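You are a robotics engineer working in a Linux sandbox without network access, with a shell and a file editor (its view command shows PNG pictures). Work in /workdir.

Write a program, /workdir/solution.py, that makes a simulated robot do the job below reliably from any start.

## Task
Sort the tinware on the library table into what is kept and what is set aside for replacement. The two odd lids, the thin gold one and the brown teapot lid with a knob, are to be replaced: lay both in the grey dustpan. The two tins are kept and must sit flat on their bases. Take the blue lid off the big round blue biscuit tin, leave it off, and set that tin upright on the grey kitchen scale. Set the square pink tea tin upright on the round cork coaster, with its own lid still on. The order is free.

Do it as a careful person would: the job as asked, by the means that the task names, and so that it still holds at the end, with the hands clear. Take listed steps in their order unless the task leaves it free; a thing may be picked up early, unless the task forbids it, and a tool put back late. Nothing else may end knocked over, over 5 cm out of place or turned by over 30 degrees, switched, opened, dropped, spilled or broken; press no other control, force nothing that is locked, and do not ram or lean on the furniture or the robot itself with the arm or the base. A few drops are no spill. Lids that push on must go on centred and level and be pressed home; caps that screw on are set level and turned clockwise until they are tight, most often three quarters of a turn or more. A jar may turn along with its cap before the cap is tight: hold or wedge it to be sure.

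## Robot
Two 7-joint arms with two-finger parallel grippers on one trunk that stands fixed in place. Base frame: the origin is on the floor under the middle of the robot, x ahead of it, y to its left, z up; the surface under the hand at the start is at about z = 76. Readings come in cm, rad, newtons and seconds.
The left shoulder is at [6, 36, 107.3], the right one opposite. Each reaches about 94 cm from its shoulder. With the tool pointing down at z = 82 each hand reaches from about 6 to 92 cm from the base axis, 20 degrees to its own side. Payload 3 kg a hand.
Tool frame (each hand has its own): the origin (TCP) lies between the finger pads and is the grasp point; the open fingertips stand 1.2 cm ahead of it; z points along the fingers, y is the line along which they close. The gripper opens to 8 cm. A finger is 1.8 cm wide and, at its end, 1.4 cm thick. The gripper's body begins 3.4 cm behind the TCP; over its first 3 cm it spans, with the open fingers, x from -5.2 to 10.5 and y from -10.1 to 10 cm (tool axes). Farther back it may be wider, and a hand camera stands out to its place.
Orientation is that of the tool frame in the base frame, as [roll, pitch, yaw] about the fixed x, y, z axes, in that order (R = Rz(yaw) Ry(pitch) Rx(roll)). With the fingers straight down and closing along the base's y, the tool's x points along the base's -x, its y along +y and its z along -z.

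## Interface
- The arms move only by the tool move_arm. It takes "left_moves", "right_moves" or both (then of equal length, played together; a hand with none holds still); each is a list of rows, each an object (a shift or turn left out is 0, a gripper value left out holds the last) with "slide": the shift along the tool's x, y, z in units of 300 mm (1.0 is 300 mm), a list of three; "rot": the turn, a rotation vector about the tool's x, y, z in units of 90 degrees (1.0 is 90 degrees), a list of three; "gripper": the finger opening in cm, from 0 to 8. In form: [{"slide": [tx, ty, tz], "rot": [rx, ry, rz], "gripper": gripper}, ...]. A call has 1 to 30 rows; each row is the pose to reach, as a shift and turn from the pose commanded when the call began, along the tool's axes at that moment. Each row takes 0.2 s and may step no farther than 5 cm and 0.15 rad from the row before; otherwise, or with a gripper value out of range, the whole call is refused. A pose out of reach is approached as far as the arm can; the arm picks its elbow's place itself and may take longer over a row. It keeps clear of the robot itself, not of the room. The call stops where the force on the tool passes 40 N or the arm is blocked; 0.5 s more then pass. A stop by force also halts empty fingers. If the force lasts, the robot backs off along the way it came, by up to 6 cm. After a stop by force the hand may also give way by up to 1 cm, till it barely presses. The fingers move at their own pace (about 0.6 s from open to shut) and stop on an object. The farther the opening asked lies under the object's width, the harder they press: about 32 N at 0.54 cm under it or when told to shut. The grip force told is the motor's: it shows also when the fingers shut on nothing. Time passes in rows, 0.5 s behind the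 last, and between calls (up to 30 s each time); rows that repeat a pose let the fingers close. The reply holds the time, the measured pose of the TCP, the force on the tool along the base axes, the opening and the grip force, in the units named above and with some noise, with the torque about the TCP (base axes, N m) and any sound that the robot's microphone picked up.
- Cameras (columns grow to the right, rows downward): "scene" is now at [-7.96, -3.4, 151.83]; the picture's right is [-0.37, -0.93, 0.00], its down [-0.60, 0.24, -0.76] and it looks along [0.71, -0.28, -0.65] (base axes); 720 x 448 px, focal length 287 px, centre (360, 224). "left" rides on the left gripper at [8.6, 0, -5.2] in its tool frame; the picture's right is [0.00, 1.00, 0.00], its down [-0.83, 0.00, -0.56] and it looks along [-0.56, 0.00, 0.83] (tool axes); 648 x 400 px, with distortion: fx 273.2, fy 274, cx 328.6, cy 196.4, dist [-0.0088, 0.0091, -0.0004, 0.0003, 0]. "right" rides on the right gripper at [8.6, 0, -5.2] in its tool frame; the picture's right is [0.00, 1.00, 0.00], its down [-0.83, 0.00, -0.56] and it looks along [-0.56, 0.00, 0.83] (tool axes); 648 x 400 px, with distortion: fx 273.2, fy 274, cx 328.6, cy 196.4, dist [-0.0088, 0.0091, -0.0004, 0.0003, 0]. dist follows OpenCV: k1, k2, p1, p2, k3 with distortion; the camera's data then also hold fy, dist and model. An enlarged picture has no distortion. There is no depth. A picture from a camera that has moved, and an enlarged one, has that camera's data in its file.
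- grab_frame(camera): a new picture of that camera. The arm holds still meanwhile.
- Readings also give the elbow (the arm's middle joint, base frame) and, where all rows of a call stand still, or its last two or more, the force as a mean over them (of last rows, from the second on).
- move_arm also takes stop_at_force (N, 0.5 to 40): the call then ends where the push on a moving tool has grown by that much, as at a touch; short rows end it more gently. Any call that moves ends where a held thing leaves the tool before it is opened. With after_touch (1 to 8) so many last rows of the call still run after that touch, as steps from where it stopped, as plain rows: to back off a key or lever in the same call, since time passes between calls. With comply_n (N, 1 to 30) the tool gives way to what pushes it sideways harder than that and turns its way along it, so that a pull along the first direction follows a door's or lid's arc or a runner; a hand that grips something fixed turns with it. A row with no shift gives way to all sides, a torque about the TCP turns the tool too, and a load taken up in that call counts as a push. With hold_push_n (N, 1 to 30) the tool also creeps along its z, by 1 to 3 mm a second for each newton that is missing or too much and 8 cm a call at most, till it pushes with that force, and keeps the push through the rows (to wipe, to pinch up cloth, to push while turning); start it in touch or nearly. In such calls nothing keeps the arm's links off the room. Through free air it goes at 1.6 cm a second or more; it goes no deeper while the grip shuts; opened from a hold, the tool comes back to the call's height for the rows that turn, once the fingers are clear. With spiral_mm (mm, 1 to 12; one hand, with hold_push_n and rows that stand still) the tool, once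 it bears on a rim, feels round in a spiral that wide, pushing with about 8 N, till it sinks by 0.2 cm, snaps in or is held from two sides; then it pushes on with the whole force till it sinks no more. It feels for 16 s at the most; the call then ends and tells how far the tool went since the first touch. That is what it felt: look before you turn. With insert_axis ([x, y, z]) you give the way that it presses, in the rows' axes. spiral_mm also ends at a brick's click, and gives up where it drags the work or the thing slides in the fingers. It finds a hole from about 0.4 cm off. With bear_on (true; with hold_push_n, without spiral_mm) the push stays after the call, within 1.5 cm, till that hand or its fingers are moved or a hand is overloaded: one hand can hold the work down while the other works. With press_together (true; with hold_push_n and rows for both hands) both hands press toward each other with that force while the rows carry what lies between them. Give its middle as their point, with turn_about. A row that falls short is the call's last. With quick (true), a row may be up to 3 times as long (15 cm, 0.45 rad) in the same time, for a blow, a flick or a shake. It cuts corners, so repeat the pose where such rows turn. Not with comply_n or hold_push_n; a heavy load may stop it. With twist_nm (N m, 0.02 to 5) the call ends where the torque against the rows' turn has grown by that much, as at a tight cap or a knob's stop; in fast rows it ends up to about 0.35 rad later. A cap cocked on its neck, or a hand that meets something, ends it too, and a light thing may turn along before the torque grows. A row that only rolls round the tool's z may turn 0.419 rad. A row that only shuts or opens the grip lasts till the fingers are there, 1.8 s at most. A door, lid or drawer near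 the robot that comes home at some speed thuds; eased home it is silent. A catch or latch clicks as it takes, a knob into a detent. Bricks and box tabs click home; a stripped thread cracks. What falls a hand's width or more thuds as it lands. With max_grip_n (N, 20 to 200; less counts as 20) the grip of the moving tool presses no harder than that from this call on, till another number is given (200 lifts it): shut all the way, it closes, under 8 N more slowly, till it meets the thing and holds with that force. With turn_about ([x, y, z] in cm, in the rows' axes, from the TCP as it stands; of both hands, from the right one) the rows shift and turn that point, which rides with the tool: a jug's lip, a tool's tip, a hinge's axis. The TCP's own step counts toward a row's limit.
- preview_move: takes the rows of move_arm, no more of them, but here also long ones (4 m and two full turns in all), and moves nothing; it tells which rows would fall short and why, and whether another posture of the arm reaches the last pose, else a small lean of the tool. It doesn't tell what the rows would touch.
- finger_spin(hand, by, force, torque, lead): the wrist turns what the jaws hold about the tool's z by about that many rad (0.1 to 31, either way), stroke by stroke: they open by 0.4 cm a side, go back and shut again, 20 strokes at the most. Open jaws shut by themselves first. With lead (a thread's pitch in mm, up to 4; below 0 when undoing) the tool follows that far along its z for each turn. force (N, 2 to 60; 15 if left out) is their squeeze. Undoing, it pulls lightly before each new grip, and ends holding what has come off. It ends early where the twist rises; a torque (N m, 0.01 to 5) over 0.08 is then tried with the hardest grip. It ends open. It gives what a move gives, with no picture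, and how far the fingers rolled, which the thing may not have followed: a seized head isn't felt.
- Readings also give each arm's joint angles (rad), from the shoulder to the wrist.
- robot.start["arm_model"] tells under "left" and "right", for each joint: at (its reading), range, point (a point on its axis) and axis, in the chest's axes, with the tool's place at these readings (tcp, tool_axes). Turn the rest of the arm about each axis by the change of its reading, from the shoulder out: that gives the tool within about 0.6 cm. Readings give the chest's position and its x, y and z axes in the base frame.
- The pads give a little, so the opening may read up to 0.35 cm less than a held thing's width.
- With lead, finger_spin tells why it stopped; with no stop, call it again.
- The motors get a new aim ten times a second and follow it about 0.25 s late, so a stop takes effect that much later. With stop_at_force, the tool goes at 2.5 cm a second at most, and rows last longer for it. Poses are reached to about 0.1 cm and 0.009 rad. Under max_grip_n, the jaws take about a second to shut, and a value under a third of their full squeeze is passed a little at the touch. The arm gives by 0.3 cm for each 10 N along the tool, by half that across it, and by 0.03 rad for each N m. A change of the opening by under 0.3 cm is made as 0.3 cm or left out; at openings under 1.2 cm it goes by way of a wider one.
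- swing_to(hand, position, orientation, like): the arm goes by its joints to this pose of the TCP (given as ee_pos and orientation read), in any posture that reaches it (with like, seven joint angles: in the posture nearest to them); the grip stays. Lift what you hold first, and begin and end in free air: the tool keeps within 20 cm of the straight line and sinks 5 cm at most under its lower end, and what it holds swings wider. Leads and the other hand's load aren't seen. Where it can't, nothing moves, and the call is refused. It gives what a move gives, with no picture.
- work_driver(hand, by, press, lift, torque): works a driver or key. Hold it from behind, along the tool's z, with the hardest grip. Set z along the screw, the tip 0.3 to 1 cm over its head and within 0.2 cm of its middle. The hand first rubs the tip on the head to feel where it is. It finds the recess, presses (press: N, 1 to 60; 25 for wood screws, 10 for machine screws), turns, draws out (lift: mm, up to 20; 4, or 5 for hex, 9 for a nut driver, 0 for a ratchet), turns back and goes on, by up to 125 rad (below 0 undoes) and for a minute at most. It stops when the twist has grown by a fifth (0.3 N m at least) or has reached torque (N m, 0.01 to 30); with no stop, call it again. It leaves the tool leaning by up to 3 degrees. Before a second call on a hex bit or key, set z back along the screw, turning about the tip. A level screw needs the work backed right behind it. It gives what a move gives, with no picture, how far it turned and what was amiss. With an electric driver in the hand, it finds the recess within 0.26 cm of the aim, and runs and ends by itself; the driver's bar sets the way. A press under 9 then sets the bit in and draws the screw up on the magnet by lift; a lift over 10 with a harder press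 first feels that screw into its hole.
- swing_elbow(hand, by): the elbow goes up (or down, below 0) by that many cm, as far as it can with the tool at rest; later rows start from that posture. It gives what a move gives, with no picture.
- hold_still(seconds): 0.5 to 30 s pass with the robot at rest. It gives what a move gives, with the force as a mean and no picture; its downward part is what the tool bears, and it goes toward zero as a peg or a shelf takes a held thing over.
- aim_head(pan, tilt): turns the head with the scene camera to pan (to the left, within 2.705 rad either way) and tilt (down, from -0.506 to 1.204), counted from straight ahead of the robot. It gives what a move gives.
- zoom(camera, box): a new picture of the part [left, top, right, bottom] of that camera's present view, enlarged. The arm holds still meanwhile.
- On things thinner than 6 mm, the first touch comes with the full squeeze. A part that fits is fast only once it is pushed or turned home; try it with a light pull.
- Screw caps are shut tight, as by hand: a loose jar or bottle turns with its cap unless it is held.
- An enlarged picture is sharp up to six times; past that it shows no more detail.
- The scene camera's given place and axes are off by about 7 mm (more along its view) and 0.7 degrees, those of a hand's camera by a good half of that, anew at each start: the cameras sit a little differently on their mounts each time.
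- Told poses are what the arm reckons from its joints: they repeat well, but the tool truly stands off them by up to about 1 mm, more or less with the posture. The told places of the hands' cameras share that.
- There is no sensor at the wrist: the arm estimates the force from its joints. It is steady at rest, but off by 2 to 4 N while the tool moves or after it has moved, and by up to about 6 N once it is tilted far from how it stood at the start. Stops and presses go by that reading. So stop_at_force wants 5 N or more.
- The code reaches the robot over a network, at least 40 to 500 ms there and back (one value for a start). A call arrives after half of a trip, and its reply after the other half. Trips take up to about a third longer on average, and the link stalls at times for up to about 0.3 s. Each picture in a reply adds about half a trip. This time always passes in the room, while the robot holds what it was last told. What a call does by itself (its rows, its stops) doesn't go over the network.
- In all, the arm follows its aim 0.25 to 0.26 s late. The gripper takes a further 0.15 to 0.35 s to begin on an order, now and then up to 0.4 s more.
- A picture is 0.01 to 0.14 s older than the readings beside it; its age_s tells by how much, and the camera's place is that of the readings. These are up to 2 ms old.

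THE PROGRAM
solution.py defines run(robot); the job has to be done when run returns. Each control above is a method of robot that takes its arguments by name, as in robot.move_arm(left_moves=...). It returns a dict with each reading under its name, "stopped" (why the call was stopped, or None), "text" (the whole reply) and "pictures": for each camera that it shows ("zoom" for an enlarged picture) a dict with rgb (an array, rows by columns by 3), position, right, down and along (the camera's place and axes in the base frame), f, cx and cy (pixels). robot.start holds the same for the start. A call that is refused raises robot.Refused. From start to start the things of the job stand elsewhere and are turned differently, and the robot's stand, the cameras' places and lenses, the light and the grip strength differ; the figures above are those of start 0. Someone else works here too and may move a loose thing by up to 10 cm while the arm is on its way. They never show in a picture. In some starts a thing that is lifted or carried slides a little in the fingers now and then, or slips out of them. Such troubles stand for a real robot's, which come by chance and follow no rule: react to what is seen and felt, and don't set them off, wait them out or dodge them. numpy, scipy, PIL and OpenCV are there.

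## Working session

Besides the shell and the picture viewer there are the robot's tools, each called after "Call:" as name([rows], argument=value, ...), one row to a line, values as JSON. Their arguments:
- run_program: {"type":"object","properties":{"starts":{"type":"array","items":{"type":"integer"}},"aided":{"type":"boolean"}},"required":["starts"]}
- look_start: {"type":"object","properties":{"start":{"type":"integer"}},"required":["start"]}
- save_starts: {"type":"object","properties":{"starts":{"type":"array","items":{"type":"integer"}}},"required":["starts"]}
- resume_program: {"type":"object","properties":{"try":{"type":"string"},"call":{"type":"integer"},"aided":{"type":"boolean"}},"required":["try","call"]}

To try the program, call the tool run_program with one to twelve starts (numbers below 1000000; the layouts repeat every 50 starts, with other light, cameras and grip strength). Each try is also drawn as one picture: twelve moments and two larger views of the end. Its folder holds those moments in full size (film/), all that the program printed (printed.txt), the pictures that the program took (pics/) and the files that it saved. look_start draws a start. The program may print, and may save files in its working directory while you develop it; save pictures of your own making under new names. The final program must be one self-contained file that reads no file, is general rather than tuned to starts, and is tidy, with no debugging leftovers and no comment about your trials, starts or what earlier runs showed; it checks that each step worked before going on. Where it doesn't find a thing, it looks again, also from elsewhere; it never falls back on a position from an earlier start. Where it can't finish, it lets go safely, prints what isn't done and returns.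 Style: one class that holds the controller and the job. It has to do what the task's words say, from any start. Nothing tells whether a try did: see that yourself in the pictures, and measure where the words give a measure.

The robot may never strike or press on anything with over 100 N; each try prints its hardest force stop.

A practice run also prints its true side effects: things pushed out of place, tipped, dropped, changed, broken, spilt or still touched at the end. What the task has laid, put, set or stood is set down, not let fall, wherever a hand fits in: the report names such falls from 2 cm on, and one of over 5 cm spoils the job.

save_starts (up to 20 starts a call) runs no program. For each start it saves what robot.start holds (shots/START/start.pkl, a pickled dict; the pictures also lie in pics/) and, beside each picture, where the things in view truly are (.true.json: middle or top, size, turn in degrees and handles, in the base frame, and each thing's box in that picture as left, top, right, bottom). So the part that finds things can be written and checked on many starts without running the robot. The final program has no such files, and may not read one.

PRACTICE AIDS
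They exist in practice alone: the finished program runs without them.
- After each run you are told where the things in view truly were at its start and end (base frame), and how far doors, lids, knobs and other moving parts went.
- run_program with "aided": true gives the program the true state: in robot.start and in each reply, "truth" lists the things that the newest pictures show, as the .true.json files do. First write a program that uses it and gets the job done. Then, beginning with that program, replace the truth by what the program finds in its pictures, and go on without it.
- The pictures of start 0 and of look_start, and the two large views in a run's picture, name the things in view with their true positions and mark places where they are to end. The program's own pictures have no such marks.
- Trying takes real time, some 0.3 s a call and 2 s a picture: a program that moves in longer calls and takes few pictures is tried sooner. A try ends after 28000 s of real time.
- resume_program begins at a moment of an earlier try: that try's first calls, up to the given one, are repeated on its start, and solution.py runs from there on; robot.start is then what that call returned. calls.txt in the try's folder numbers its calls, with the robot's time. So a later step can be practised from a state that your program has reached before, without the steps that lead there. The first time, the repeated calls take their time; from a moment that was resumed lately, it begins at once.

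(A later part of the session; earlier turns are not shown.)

Call:
run_program(starts=[21,71,70,72,79,80,81,73], aided=true)

```text
start 21: the program ran to its end; ended at 329 s after 170 calls; force stops 0; side effects: none; picture: runs/036_start21/film.png
truly, at the start (base frame, cm): wax tin lid middle [40.2, 9.0, 85.2], turned -90.0 degrees; dustpan top [32.0, -37.0, 76.5], turned -90.0 degrees; teapot lid middle [53.0, -22.0, 78.0], turned -90.0 degrees; biscuit tin middle [47.0, 10.0, 80.2], turned -90.0 degrees; kitchen scale pan top [79.8, -1.0, 77.8], turned -90.0 degrees; tea tin middle [27.4, -5.3, 81.6], turned -80.0 degrees; coaster middle [53.1, -8.5, 76.3], turned 8.0 degrees; lid middle [47.0, 10.0, 84.8], turned -90.0 degrees; mug middle [59.0, -36.0, 80.7], turned -70.0 degrees; kettle switch middle [71.7, -38.1, 79.8], turned to 0.0 degrees (shut 0.0, open 14.0); milk jug middle [75.0, -21.0, 81.0], turned 90.0 degrees; mug middle [64.0, -50.0, 80.7], turned -120.0 degrees; dustpan middle [32.0, -33.2, 79.2], turned -90.0 degrees; teaspoon middle [49.0, -47.0, 76.7], turned -85.0 degrees; kettle middle [81.6, -38.3, 87.4], turned -105.0 degrees; kitchen scale tare button middle [69.4, -6.5, 77.9], slid to -0.0 (shut 0.0, open 0.2)
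truly, at the end (base frame, cm): wax tin lid middle [38.5, -40.8, 76.8], turned -89.0 degrees; dustpan top [32.0, -37.0, 76.5], turned -90.0 degrees; teapot lid middle [25.2, -40.9, 78.4], turned 165.0 degrees; biscuit tin middle [80.1, -0.4, 82.0], turned -90.0 degrees; tea tin middle [53.0, -8.5, 82.2], turned -74.0 degrees; coaster middle [53.1, -8.5, 76.3], turned 8.0 degrees; teaspoon middle [49.0, -47.0, 76.7], turned -85.0 degrees; book middle [56.0, -68.0, 77.5], turned -179.0 degrees; book middle [57.0, 56.0, 77.5], turned 38.0 degrees; felt dauber middle [63.0, 72.0, 78.9], turned -90.0 degrees; dustpan middle [32.0, -33.2, 79.2], turned -90.0 degrees; mug middle [64.0, -50.0, 80.7], turned -120.0 degrees; water jug middle [58.0, -89.0, 86.5], turned 70.0 degrees; lid middle [41.0, 34.0, 77.7], turned -90.0 degrees
truly, parts that move: kettle switch turns from 0 (shut) to 14 (open) degrees: 0 at the start, 0 to 0 on the way, 0 at the end; kitchen scale tare button slides from 0 (shut) to 2 (open) mm: -0 at the start, -0 to -0 on the way, -0 at the end; right table drawer slides from 0 (shut) to 281 (open) mm: 0 at the start, 0 to 0 on the way, 0 at the end; middle table drawer slides from 0 (shut) to 281 (open) mm: 0 at the start, 0 to 0 on the way, 0 at the end; kettle lid turns from 0 (shut) to 82 (open) degrees: -0 at the start, -0 to -0 on the way, -0 at the end
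The tinware is sorted.

start 71: the program ran to its end; ended at 348 s after 169 calls; force stops 0; side effects: none; picture: runs/036_start71/film.png
truly, at the start (base frame, cm): wax tin lid middle [40.2, 9.0, 85.2], turned -90.0 degrees; dustpan top [32.0, -37.0, 76.5], turned -90.0 degrees; teapot lid middle [53.0, -22.0, 78.0], turned -90.0 degrees; biscuit tin middle [47.0, 10.0, 80.2], turned -90.0 degrees; kitchen scale pan top [79.8, -1.0, 77.8], turned -90.0 degrees; tea tin middle [27.4, -5.3, 81.6], turned -80.0 degrees; coaster middle [53.1, -8.5, 76.3], turned 8.0 degrees; kettle lid middle [82.4, -35.6, 97.5], turned to -0.0 degrees (shut 0.0, open 82.0); mug middle [59.0, -36.0, 80.7], turned -70.0 degrees; lid middle [47.0, 10.0, 84.8], turned -90.0 degrees; kettle switch middle [71.7, -38.1, 79.8], turned to 0.0 degrees (shut 0.0, open 14.0); mug middle [64.0, -50.0, 80.7], turned -120.0 degrees; kettle middle [81.6, -38.3, 87.4], turned -105.0 degrees; milk jug middle [75.0, -21.0, 81.0], turned 90.0 degrees; teaspoon middle [49.0, -47.0, 76.7], turned -85.0 degrees; kettle base middle [82.5, -35.3, 77.1], turned -105.0 degrees
truly, at the end (base frame, cm): wax tin lid middle [38.4, -40.8, 76.8], turned -91.0 degrees; dustpan top [32.0, -37.0, 76.5], turned -90.0 degrees; teapot lid middle [25.7, -40.5, 78.4], turned 175.0 degrees; biscuit tin middle [80.0, -0.6, 82.0], turned -90.0 degrees; tea tin middle [53.2, -8.4, 82.2], turned -75.0 degrees; coaster middle [53.1, -8.5, 76.3], turned 8.0 degrees; teaspoon middle [49.0, -47.0, 76.7], turned -85.0 degrees; book middle [56.0, -68.0, 77.5], turned -179.0 degrees; book middle [57.0, 56.0, 77.5], turned 38.0 degrees; felt dauber middle [63.0, 72.0, 78.9], turned -90.0 degrees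; mug middle [64.0, -50.0, 80.7], turned -120.0 degrees; dustpan middle [32.0, -33.2, 79.2], turned -90.0 degrees; water jug middle [58.0, -89.0, 86.5], turned 70.0 degrees; lid middle [40.9, 34.0, 77.7], turned -88.0 degrees
truly, parts that move: kettle lid turns from 0 (shut) to 82 (open) degrees: -0 at the start, -0 to -0 on the way, -0 at the end; kettle switch turns from 0 (shut) to 14 (open) degrees: 0 at the start, 0 to 0 on the way, 0 at the end; kitchen scale tare button slides from 0 (shut) to 2 (open) mm: -0 at the start, -0 to -0 on the way, -0 at the end; middle table drawer slides from 0 (shut) to 281 (open) mm: 0 at the start, 0 to 0 on the way, 0 at the end; left table drawer slides from 0 (shut) to 281 (open) mm: 0 at the start, 0 to 0 on the way, 0 at the end
The tinware is sorted.

start 70: the program ran to its end; ended at 314 s after 164 calls; force stops 0; side effects: none; picture: runs/036_start70/film.png
truly, at the start (base frame, cm): wax tin lid middle [40.2, 19.0, 85.2], turned -90.0 degrees; dustpan top [32.0, -27.0, 76.5], turned -90.0 degrees; teapot lid middle [50.8, -9.9, 78.0], turned -89.0 degrees; biscuit tin middle [47.0, 20.0, 80.2], turned -90.0 degrees; kitchen scale pan top [79.8, 9.0, 77.8], turned -90.0 degrees; tea tin middle [35.3, 4.3, 81.6], turned -6.0 degrees; coaster middle [57.0, 1.0, 76.3], turned -90.0 degrees; lid middle [47.0, 20.0, 84.8], turned -90.0 degrees; kettle lid middle [82.4, -25.6, 97.5], turned to -0.0 degrees (shut 0.0, open 82.0); lid middle [35.3, 4.3, 86.7], turned -6.0 degrees; mug middle [59.0, -26.0, 80.7], turned -70.0 degrees; kettle switch middle [71.7, -28.1, 79.8], turned to 0.0 degrees (shut 0.0, open 14.0); kettle middle [81.6, -28.3, 87.4], turned -105.0 degrees; milk jug middle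 [75.0, -11.0, 81.0], turned 90.0 degrees; mug middle [64.0, -40.0, 80.7], turned -120.0 degrees; kettle base middle [82.5, -25.3, 77.1], turned -105.0 degrees
truly, at the end (base frame, cm): wax tin lid middle [37.2, -26.5, 76.8], turned -105.0 degrees; dustpan top [32.0, -27.0, 76.5], turned -90.0 degrees; teapot lid middle [26.9, -27.4, 78.4], turned -89.0 degrees; biscuit tin middle [80.1, 9.4, 82.0], turned -88.0 degrees; tea tin middle [57.1, 0.8, 82.2], turned -15.0 degrees; coaster middle [57.0, 1.0, 76.3], turned -90.0 degrees; water jug middle [58.0, -79.0, 86.5], turned 70.0 degrees; lid middle [41.0, 43.9, 77.7], turned -90.0 degrees; book middle [56.0, -58.0, 77.5], turned -179.0 degrees; book middle [57.0, 66.0, 77.5], turned 38.0 degrees; teaspoon middle [49.0, -37.0, 76.7], turned -85.0 degrees; felt dauber middle [63.0, 82.0, 78.9], turned -90.0 degrees
truly, parts that move: kettle lid turns from 0 (shut) to 82 (open) degrees: -0 at the start, -0 to -0 on the way, -0 at the end; kettle switch turns from 0 (shut) to 14 (open) degrees: 0 at the start, 0 to 0 on the way, 0 at the end; kitchen scale tare button slides from 0 (shut) to 2 (open) mm: -0 at the start, -0 to -0 on the way, -0 at the end; middle table drawer slides from 0 (shut) to 281 (open) mm: 0 at the start, 0 to 0 on the way, 0 at the end; right table drawer slides from 0 (shut) to 281 (open) mm: 0 at the start, 0 to 0 on the way, 0 at the end; left table drawer slides from 0 (shut) to 281 (open) mm: 0 at the start, 0 to 0 on the way, 0 at the end; desk lamp switch slides from 0 (shut) to 2 (open) mm: -0 at the start, -0 to -0 on the way, -0 at the end
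The tinware is sorted.

start 72: the program ran to its end; ended at 418 s after 172 calls; force stops 0; side effects: none; picture: runs/036_start72/film.png
truly, at the start (base frame, cm): wax tin lid middle [40.2, 19.0, 85.2], turned -90.0 degrees; dustpan top [32.0, -27.0, 76.5], turned -90.0 degrees; teapot lid middle [60.4, -12.3, 78.0], turned -165.0 degrees; biscuit tin middle [47.0, 20.0, 80.2], turned -90.0 degrees; kitchen scale pan top [79.8, 9.0, 77.8], turned -90.0 degrees; tea tin middle [44.2, -0.1, 81.6], turned -7.0 degrees; coaster middle [58.2, 1.1, 76.3], turned -156.0 degrees; lid middle [47.0, 20.0, 84.8], turned -90.0 degrees; mug middle [59.0, -26.0, 80.7], turned -70.0 degrees; kettle lid middle [82.4, -25.6, 97.5], turned to -0.0 degrees (shut 0.0, open 82.0); lid middle [44.2, -0.1, 86.7], turned -7.0 degrees; kettle switch middle [71.7, -28.1, 79.8], turned to 0.0 degrees (shut 0.0, open 14.0); milk jug middle [75.0, -11.0, 81.0], turned 90.0 degrees; mug middle [64.0, -40.0, 80.7], turned -120.0 degrees; kettle middle [81.6, -28.3, 87.4], turned -105.0 degrees; teaspoon middle [49.0, -37.0, 76.7], turned -85.0 degrees
truly, at the end (base frame, cm): wax tin lid middle [36.9, -27.4, 76.8], turned -106.0 degrees; dustpan top [32.0, -27.0, 76.5], turned -90.0 degrees; teapot lid middle [27.2, -27.5, 78.4], turned 136.0 degrees; biscuit tin middle [80.1, 9.3, 82.0], turned -85.0 degrees; tea tin middle [58.2, 1.1, 82.2], turned -15.0 degrees; coaster middle [58.2, 1.1, 76.3], turned -156.0 degrees; water jug middle [58.0, -79.0, 86.5], turned 70.0 degrees; lid middle [41.0, 44.1, 77.7], turned -90.0 degrees; book middle [56.0, -58.0, 77.5], turned -179.0 degrees; book middle [57.0, 66.0, 77.5], turned 38.0 degrees; teaspoon middle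 [49.0, -37.0, 76.7], turned -85.0 degrees
truly, parts that move: kettle lid turns from 0 (shut) to 82 (open) degrees: -0 at the start, -0 to -0 on the way, -0 at the end; kettle switch turns from 0 (shut) to 14 (open) degrees: 0 at the start, 0 to 0 on the way, 0 at the end; kitchen scale tare button slides from 0 (shut) to 2 (open) mm: -0 at the start, -0 to -0 on the way, -0 at the end; middle table drawer slides from 0 (shut) to 281 (open) mm: 0 at the start, 0 to 0 on the way, 0 at the end; left table drawer slides from 0 (shut) to 281 (open) mm: 0 at the start, 0 to 0 on the way, 0 at the end
The tinware is sorted.

start 79: the program ran to its end; ended at 326 s after 170 calls; force stops 0; side effects: none; picture: runs/036_start79/film.png
truly, at the start (base frame, cm): wax tin lid middle [40.2, 9.0, 85.2], turned -90.0 degrees; dustpan top [32.2, -27.2, 76.5], turned 92.0 degrees; teapot lid middle [54.1, -21.9, 78.0], turned -41.0 degrees; biscuit tin middle [47.0, 10.0, 80.2], turned -90.0 degrees; kitchen scale pan top [79.8, -1.0, 77.8], turned -90.0 degrees; tea tin middle [23.2, -4.3, 81.6], turned -27.0 degrees; coaster middle [57.0, -9.0, 76.3], turned -90.0 degrees; mug middle [59.0, -36.0, 80.7], turned -70.0 degrees; lid middle [47.0, 10.0, 84.8], turned -90.0 degrees; kettle lid middle [82.4, -35.6, 97.5], turned to -0.0 degrees (shut 0.0, open 82.0); mug middle [64.0, -50.0, 80.7], turned -120.0 degrees; kettle switch middle [71.7, -38.1, 79.8], turned to 0.0 degrees (shut 0.0, open 14.0); teaspoon middle [49.0, -47.0, 76.7], turned -85.0 degrees; kettle middle [81.6, -38.3, 87.4], turned -105.0 degrees; milk jug middle [75.0, -21.0, 81.0], turned 90.0 degrees; kettle base middle [82.5, -35.3, 77.1], turned -105.0 degrees
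truly, at the end (base frame, cm): wax tin lid middle [27.0, -27.1, 76.8], turned -119.0 degrees; dustpan top [32.2, -27.2, 76.5], turned 92.0 degrees; teapot lid middle [37.1, -26.5, 78.4], turned -45.0 degrees; biscuit tin middle [80.1, -0.3, 82.0], turned -90.0 degrees; tea tin middle [57.1, -9.0, 82.2], turned -30.0 degrees; coaster middle [57.0, -9.0, 76.3], turned -90.0 degrees; teaspoon middle [49.0, -47.0, 76.7], turned -85.0 degrees; book middle [56.0, -68.0, 77.5], turned -179.0 degrees; book middle [57.0, 56.0, 77.5], turned 38.0 degrees; felt dauber middle [63.0, 72.0, 78.9], turned -90.0 degrees; mug middle [64.0, -50.0, 80.7], turned -120.0 degrees; water jug middle [58.0, -89.0, 86.5], turned 70.0 degrees; lid middle [40.9, 34.0, 77.7], turned -89.0 degrees
truly, parts that move: kettle lid turns from 0 (shut) to 82 (open) degrees: -0 at the start, -0 to -0 on the way, -0 at the end; kettle switch turns from 0 (shut) to 14 (open) degrees: 0 at the start, 0 to 0 on the way, 0 at the end; kitchen scale tare button slides from 0 (shut) to 2 (open) mm: -0 at the start, -0 to -0 on the way, -0 at the end; middle table drawer slides from 0 (shut) to 281 (open) mm: 0 at the start, 0 to 0 on the way, 0 at the end; right table drawer slides from 0 (shut) to 281 (open) mm: 0 at the start, 0 to 0 on the way, 0 at the end
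The tinware is sorted.

start 80: the program ran to its end; ended at 364 s after 171 calls; force stops 0; side effects: none; picture: runs/036_start80/film.png
truly, at the start (base frame, cm): wax tin lid middle [40.2, 14.0, 85.2], turned -90.0 degrees; dustpan top [32.0, -32.0, 76.5], turned -90.0 degrees; teapot lid middle [55.1, -15.9, 78.0], turned -108.0 degrees; biscuit tin middle [47.0, 15.0, 80.2], turned -90.0 degrees; kitchen scale pan top [79.8, 4.0, 77.8], turned -90.0 degrees; tea tin middle [27.3, 6.2, 81.6], turned 67.0 degrees; coaster middle [57.0, -4.0, 76.3], turned -90.0 degrees; kettle lid middle [82.4, -30.6, 97.5], turned to -0.0 degrees (shut 0.0, open 82.0); mug middle [59.0, -31.0, 80.7], turned -70.0 degrees; lid middle [47.0, 15.0, 84.8], turned -90.0 degrees; kettle switch middle [71.7, -33.1, 79.8], turned to 0.0 degrees (shut 0.0, open 14.0); mug middle [64.0, -45.0, 80.7], turned -120.0 degrees; milk jug middle [75.0, -16.0, 81.0], turned 90.0 degrees; kettle middle [81.7, -33.3, 87.4], turned -105.0 degrees; teaspoon middle [49.0, -42.0, 76.7], turned -85.0 degrees; dustpan middle [32.0, -28.2, 79.2], turned -90.0 degrees
truly, at the end (base frame, cm): wax tin lid middle [37.2, -32.4, 76.8], turned -92.0 degrees; dustpan top [32.0, -32.0, 76.5], turned -90.0 degrees; teapot lid middle [25.6, -35.5, 78.4], turned -153.0 degrees; biscuit tin middle [80.2, 4.5, 82.0], turned -96.0 degrees; kitchen scale pan top [79.8, 4.0, 77.8], turned -90.0 degrees; tea tin middle [57.0, -4.2, 82.2], turned 60.0 degrees; coaster middle [57.0, -4.0, 76.3], turned -90.0 degrees; book middle [56.0, -63.0, 77.5], turned -179.0 degrees; book middle [57.0, 61.0, 77.5], turned 38.0 degrees; water jug middle [58.0, -84.0, 86.5], turned 70.0 degrees;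 teaspoon middle [49.0, -42.0, 76.7], turned -85.0 degrees; lid middle [41.1, 39.0, 77.7], turned -90.0 degrees; felt dauber middle [63.0, 77.0, 78.9], turned -90.0 degrees; mug middle [64.0, -45.0, 80.7], turned -120.0 degrees; right table drawer middle [36.1, -58.3, 65.3], slid to 0.0 (shut 0.0, open 28.1)
truly, parts that move: kettle lid turns from 0 (shut) to 82 (open) degrees: -0 at the start, -0 to -0 on the way, -0 at the end; kettle switch turns from 0 (shut) to 14 (open) degrees: 0 at the start, 0 to 0 on the way, 0 at the end; kitchen scale tare button slides from 0 (shut) to 2 (open) mm: -0 at the start, -0 to -0 on the way, -0 at the end; middle table drawer slides from 0 (shut) to 281 (open) mm: 0 at the start, 0 to 0 on the way, 0 at the end; right table drawer slides from 0 (shut) to 281 (open) mm: 0 at the start, 0 to 0 on the way, 0 at the end
The tinware is sorted.

start 81: the program ran to its end; ended at 392 s after 173 calls; force stops 0; side effects: none; picture: runs/036_start81/film.png
truly, at the start (base frame, cm): wax tin lid middle [45.2, 14.0, 85.2], turned -90.0 degrees; dustpan top [33.6, -41.9, 76.5], turned -94.0 degrees; teapot lid middle [61.9, -16.2, 78.0], turned -116.0 degrees; biscuit tin middle [52.0, 15.0, 80.2], turned -90.0 degrees; kitchen scale pan top [84.8, 4.0, 77.8], turned -90.0 degrees; tea tin middle [46.5, -5.7, 81.6], turned -92.0 degrees; coaster middle [62.0, -4.0, 76.3], turned -90.0 degrees; lid middle [52.0, 15.0, 84.8], turned -90.0 degrees; lid middle [46.5, -5.7, 86.7], turned -92.0 degrees; mug middle [64.0, -31.0, 80.7], turned -70.0 degrees; kettle lid middle [87.4, -30.6, 97.5], turned to -0.0 degrees (shut 0.0, open 82.0); kettle switch middle [76.7, -33.1, 79.8], turned to 0.0 degrees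 (shut 0.0, open 14.0); milk jug middle [80.0, -16.0, 81.0], turned 90.0 degrees; mug middle [69.0, -45.0, 80.7], turned -120.0 degrees; kitchen scale tare button middle [74.4, -1.5, 77.9], slid to -0.0 (shut 0.0, open 0.2); teaspoon middle [54.0, -42.0, 76.7], turned -85.0 degrees
truly, at the end (base frame, cm): wax tin lid middle [38.4, -42.6, 76.8], turned -91.0 degrees; dustpan top [33.6, -41.9, 76.5], turned -94.0 degrees; teapot lid middle [29.2, -44.9, 78.4], turned 154.0 degrees; biscuit tin middle [85.0, 4.2, 82.0], turned -88.0 degrees; tea tin middle [61.9, -4.0, 82.2], turned -90.0 degrees; coaster middle [62.0, -4.0, 76.3], turned -90.0 degrees; dustpan middle [33.9, -38.1, 79.2], turned -94.0 degrees; book middle [61.0, -63.0, 77.5], turned -179.0 degrees; book middle [62.0, 61.0, 77.5], turned 38.0 degrees; lid middle [46.0, 39.0, 77.7], turned -90.0 degrees; teaspoon middle [54.0, -42.0, 76.7], turned -85.0 degrees; water jug middle [63.0, -84.0, 86.5], turned 70.0 degrees
truly, parts that move: kettle lid turns from 0 (shut) to 82 (open) degrees: -0 at the start, -0 to -0 on the way, -0 at the end; kettle switch turns from 0 (shut) to 14 (open) degrees: 0 at the start, 0 to 0 on the way, 0 at the end; kitchen scale tare button slides from 0 (shut) to 2 (open) mm: -0 at the start, -0 to -0 on the way, -0 at the end; right table drawer slides from 0 (shut) to 281 (open) mm: 0 at the start, 0 to 0 on the way, 0 at the end; middle table drawer slides from 0 (shut) to 281 (open) mm: 0 at the start, 0 to 0 on the way, 0 at the end; left table drawer slides from 0 (shut) to 281 (open) mm: 0 at the start, 0 to 0 on the way, 0 at the end
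The tinware is sorted.

start 73: the program ran to its end; ended at 1092 s after 435 calls; force stops 0; side effects: wax lid was dropped, not set down; wax tin lid was let fall 9 cm into its place; picture: runs/036_start73/film.png
truly, at the start (base frame, cm): wax tin lid middle [45.2, 14.0, 85.2], turned -90.0 degrees; dustpan top [36.3, -36.8, 76.5], turned 89.0 degrees; teapot lid middle [58.0, -17.0, 78.0], turned -90.0 degrees; biscuit tin middle [52.0, 15.0, 80.2], turned -90.0 degrees; kitchen scale pan top [84.8, 4.0, 77.8], turned -90.0 degrees; tea tin middle [39.0, -6.5, 81.6], turned -123.0 degrees; coaster middle [55.6, -3.6, 76.3], turned -115.0 degrees; lid middle [52.0, 15.0, 84.8], turned -90.0 degrees; mug middle [64.0, -31.0, 80.7], turned -70.0 degrees; kettle lid middle [87.4, -30.6, 97.5], turned to -0.0 degrees (shut 0.0, open 82.0); kettle switch middle [76.7, -33.1, 79.8], turned to 0.0 degrees (shut 0.0, open 14.0); mug middle [69.0, -45.0, 80.7], turned -120.0 degrees; teaspoon middle [54.0, -42.0, 76.7], turned -85.0 degrees; lid middle [39.0, -6.5, 86.7], turned -123.0 degrees; milk jug middle [80.0, -16.0, 81.0], turned 90.0 degrees; kettle middle [86.7, -33.3, 87.4], turned -105.0 degrees
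truly, at the end (base frame, cm): wax tin lid middle [47.9, -2.2, 77.0], turned 85.0 degrees; dustpan top [36.3, -36.8, 76.5], turned 89.0 degrees; teapot lid middle [32.1, -33.1, 78.4], turned -90.0 degrees; biscuit tin middle [85.2, 4.3, 82.0], turned -83.0 degrees; tea tin middle [55.8, -3.3, 82.6], turned -104.0 degrees; coaster middle [55.7, -3.7, 76.3], turned -116.0 degrees; book middle [61.0, -63.0, 77.5], turned -179.0 degrees; book middle [62.0, 61.0, 77.5], turned 38.0 degrees; lid middle [46.0, 39.0, 77.7], turned -95.0 degrees; teaspoon middle [54.0, -42.0, 76.7], turned -85.0 degrees; dustpan middle [36.2, -40.6, 79.2], turned 89.0 degrees; water jug middle [63.0, -84.0, 86.5], turned 70.0 degrees; right table drawer middle [41.1, -58.3, 65.3], slid to 0.0 (shut 0.0, open 28.1)
truly, parts that move: kettle lid turns from 0 (shut) to 82 (open) degrees: -0 at the start, -0 to -0 on the way, -0 at the end; kettle switch turns from 0 (shut) to 14 (open) degrees: 0 at the start, 0 to 0 on the way, 0 at the end; right table drawer slides from 0 (shut) to 281 (open) mm: 0 at the start, 0 to 0 on the way, 0 at the end; kitchen scale tare button slides from 0 (shut) to 2 (open) mm: -0 at the start, -0 to -0 on the way, -0 at the end; middle table drawer slides from 0 (shut) to 281 (open) mm: 0 at the start, 0 to 0 on the way, 0 at the end; left table drawer slides from 0 (shut) to 281 (open) mm: 0 at the start, 0 to 0 on the way, 0 at the end
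Not done: the gold lid is not in its place on the dustpan
```

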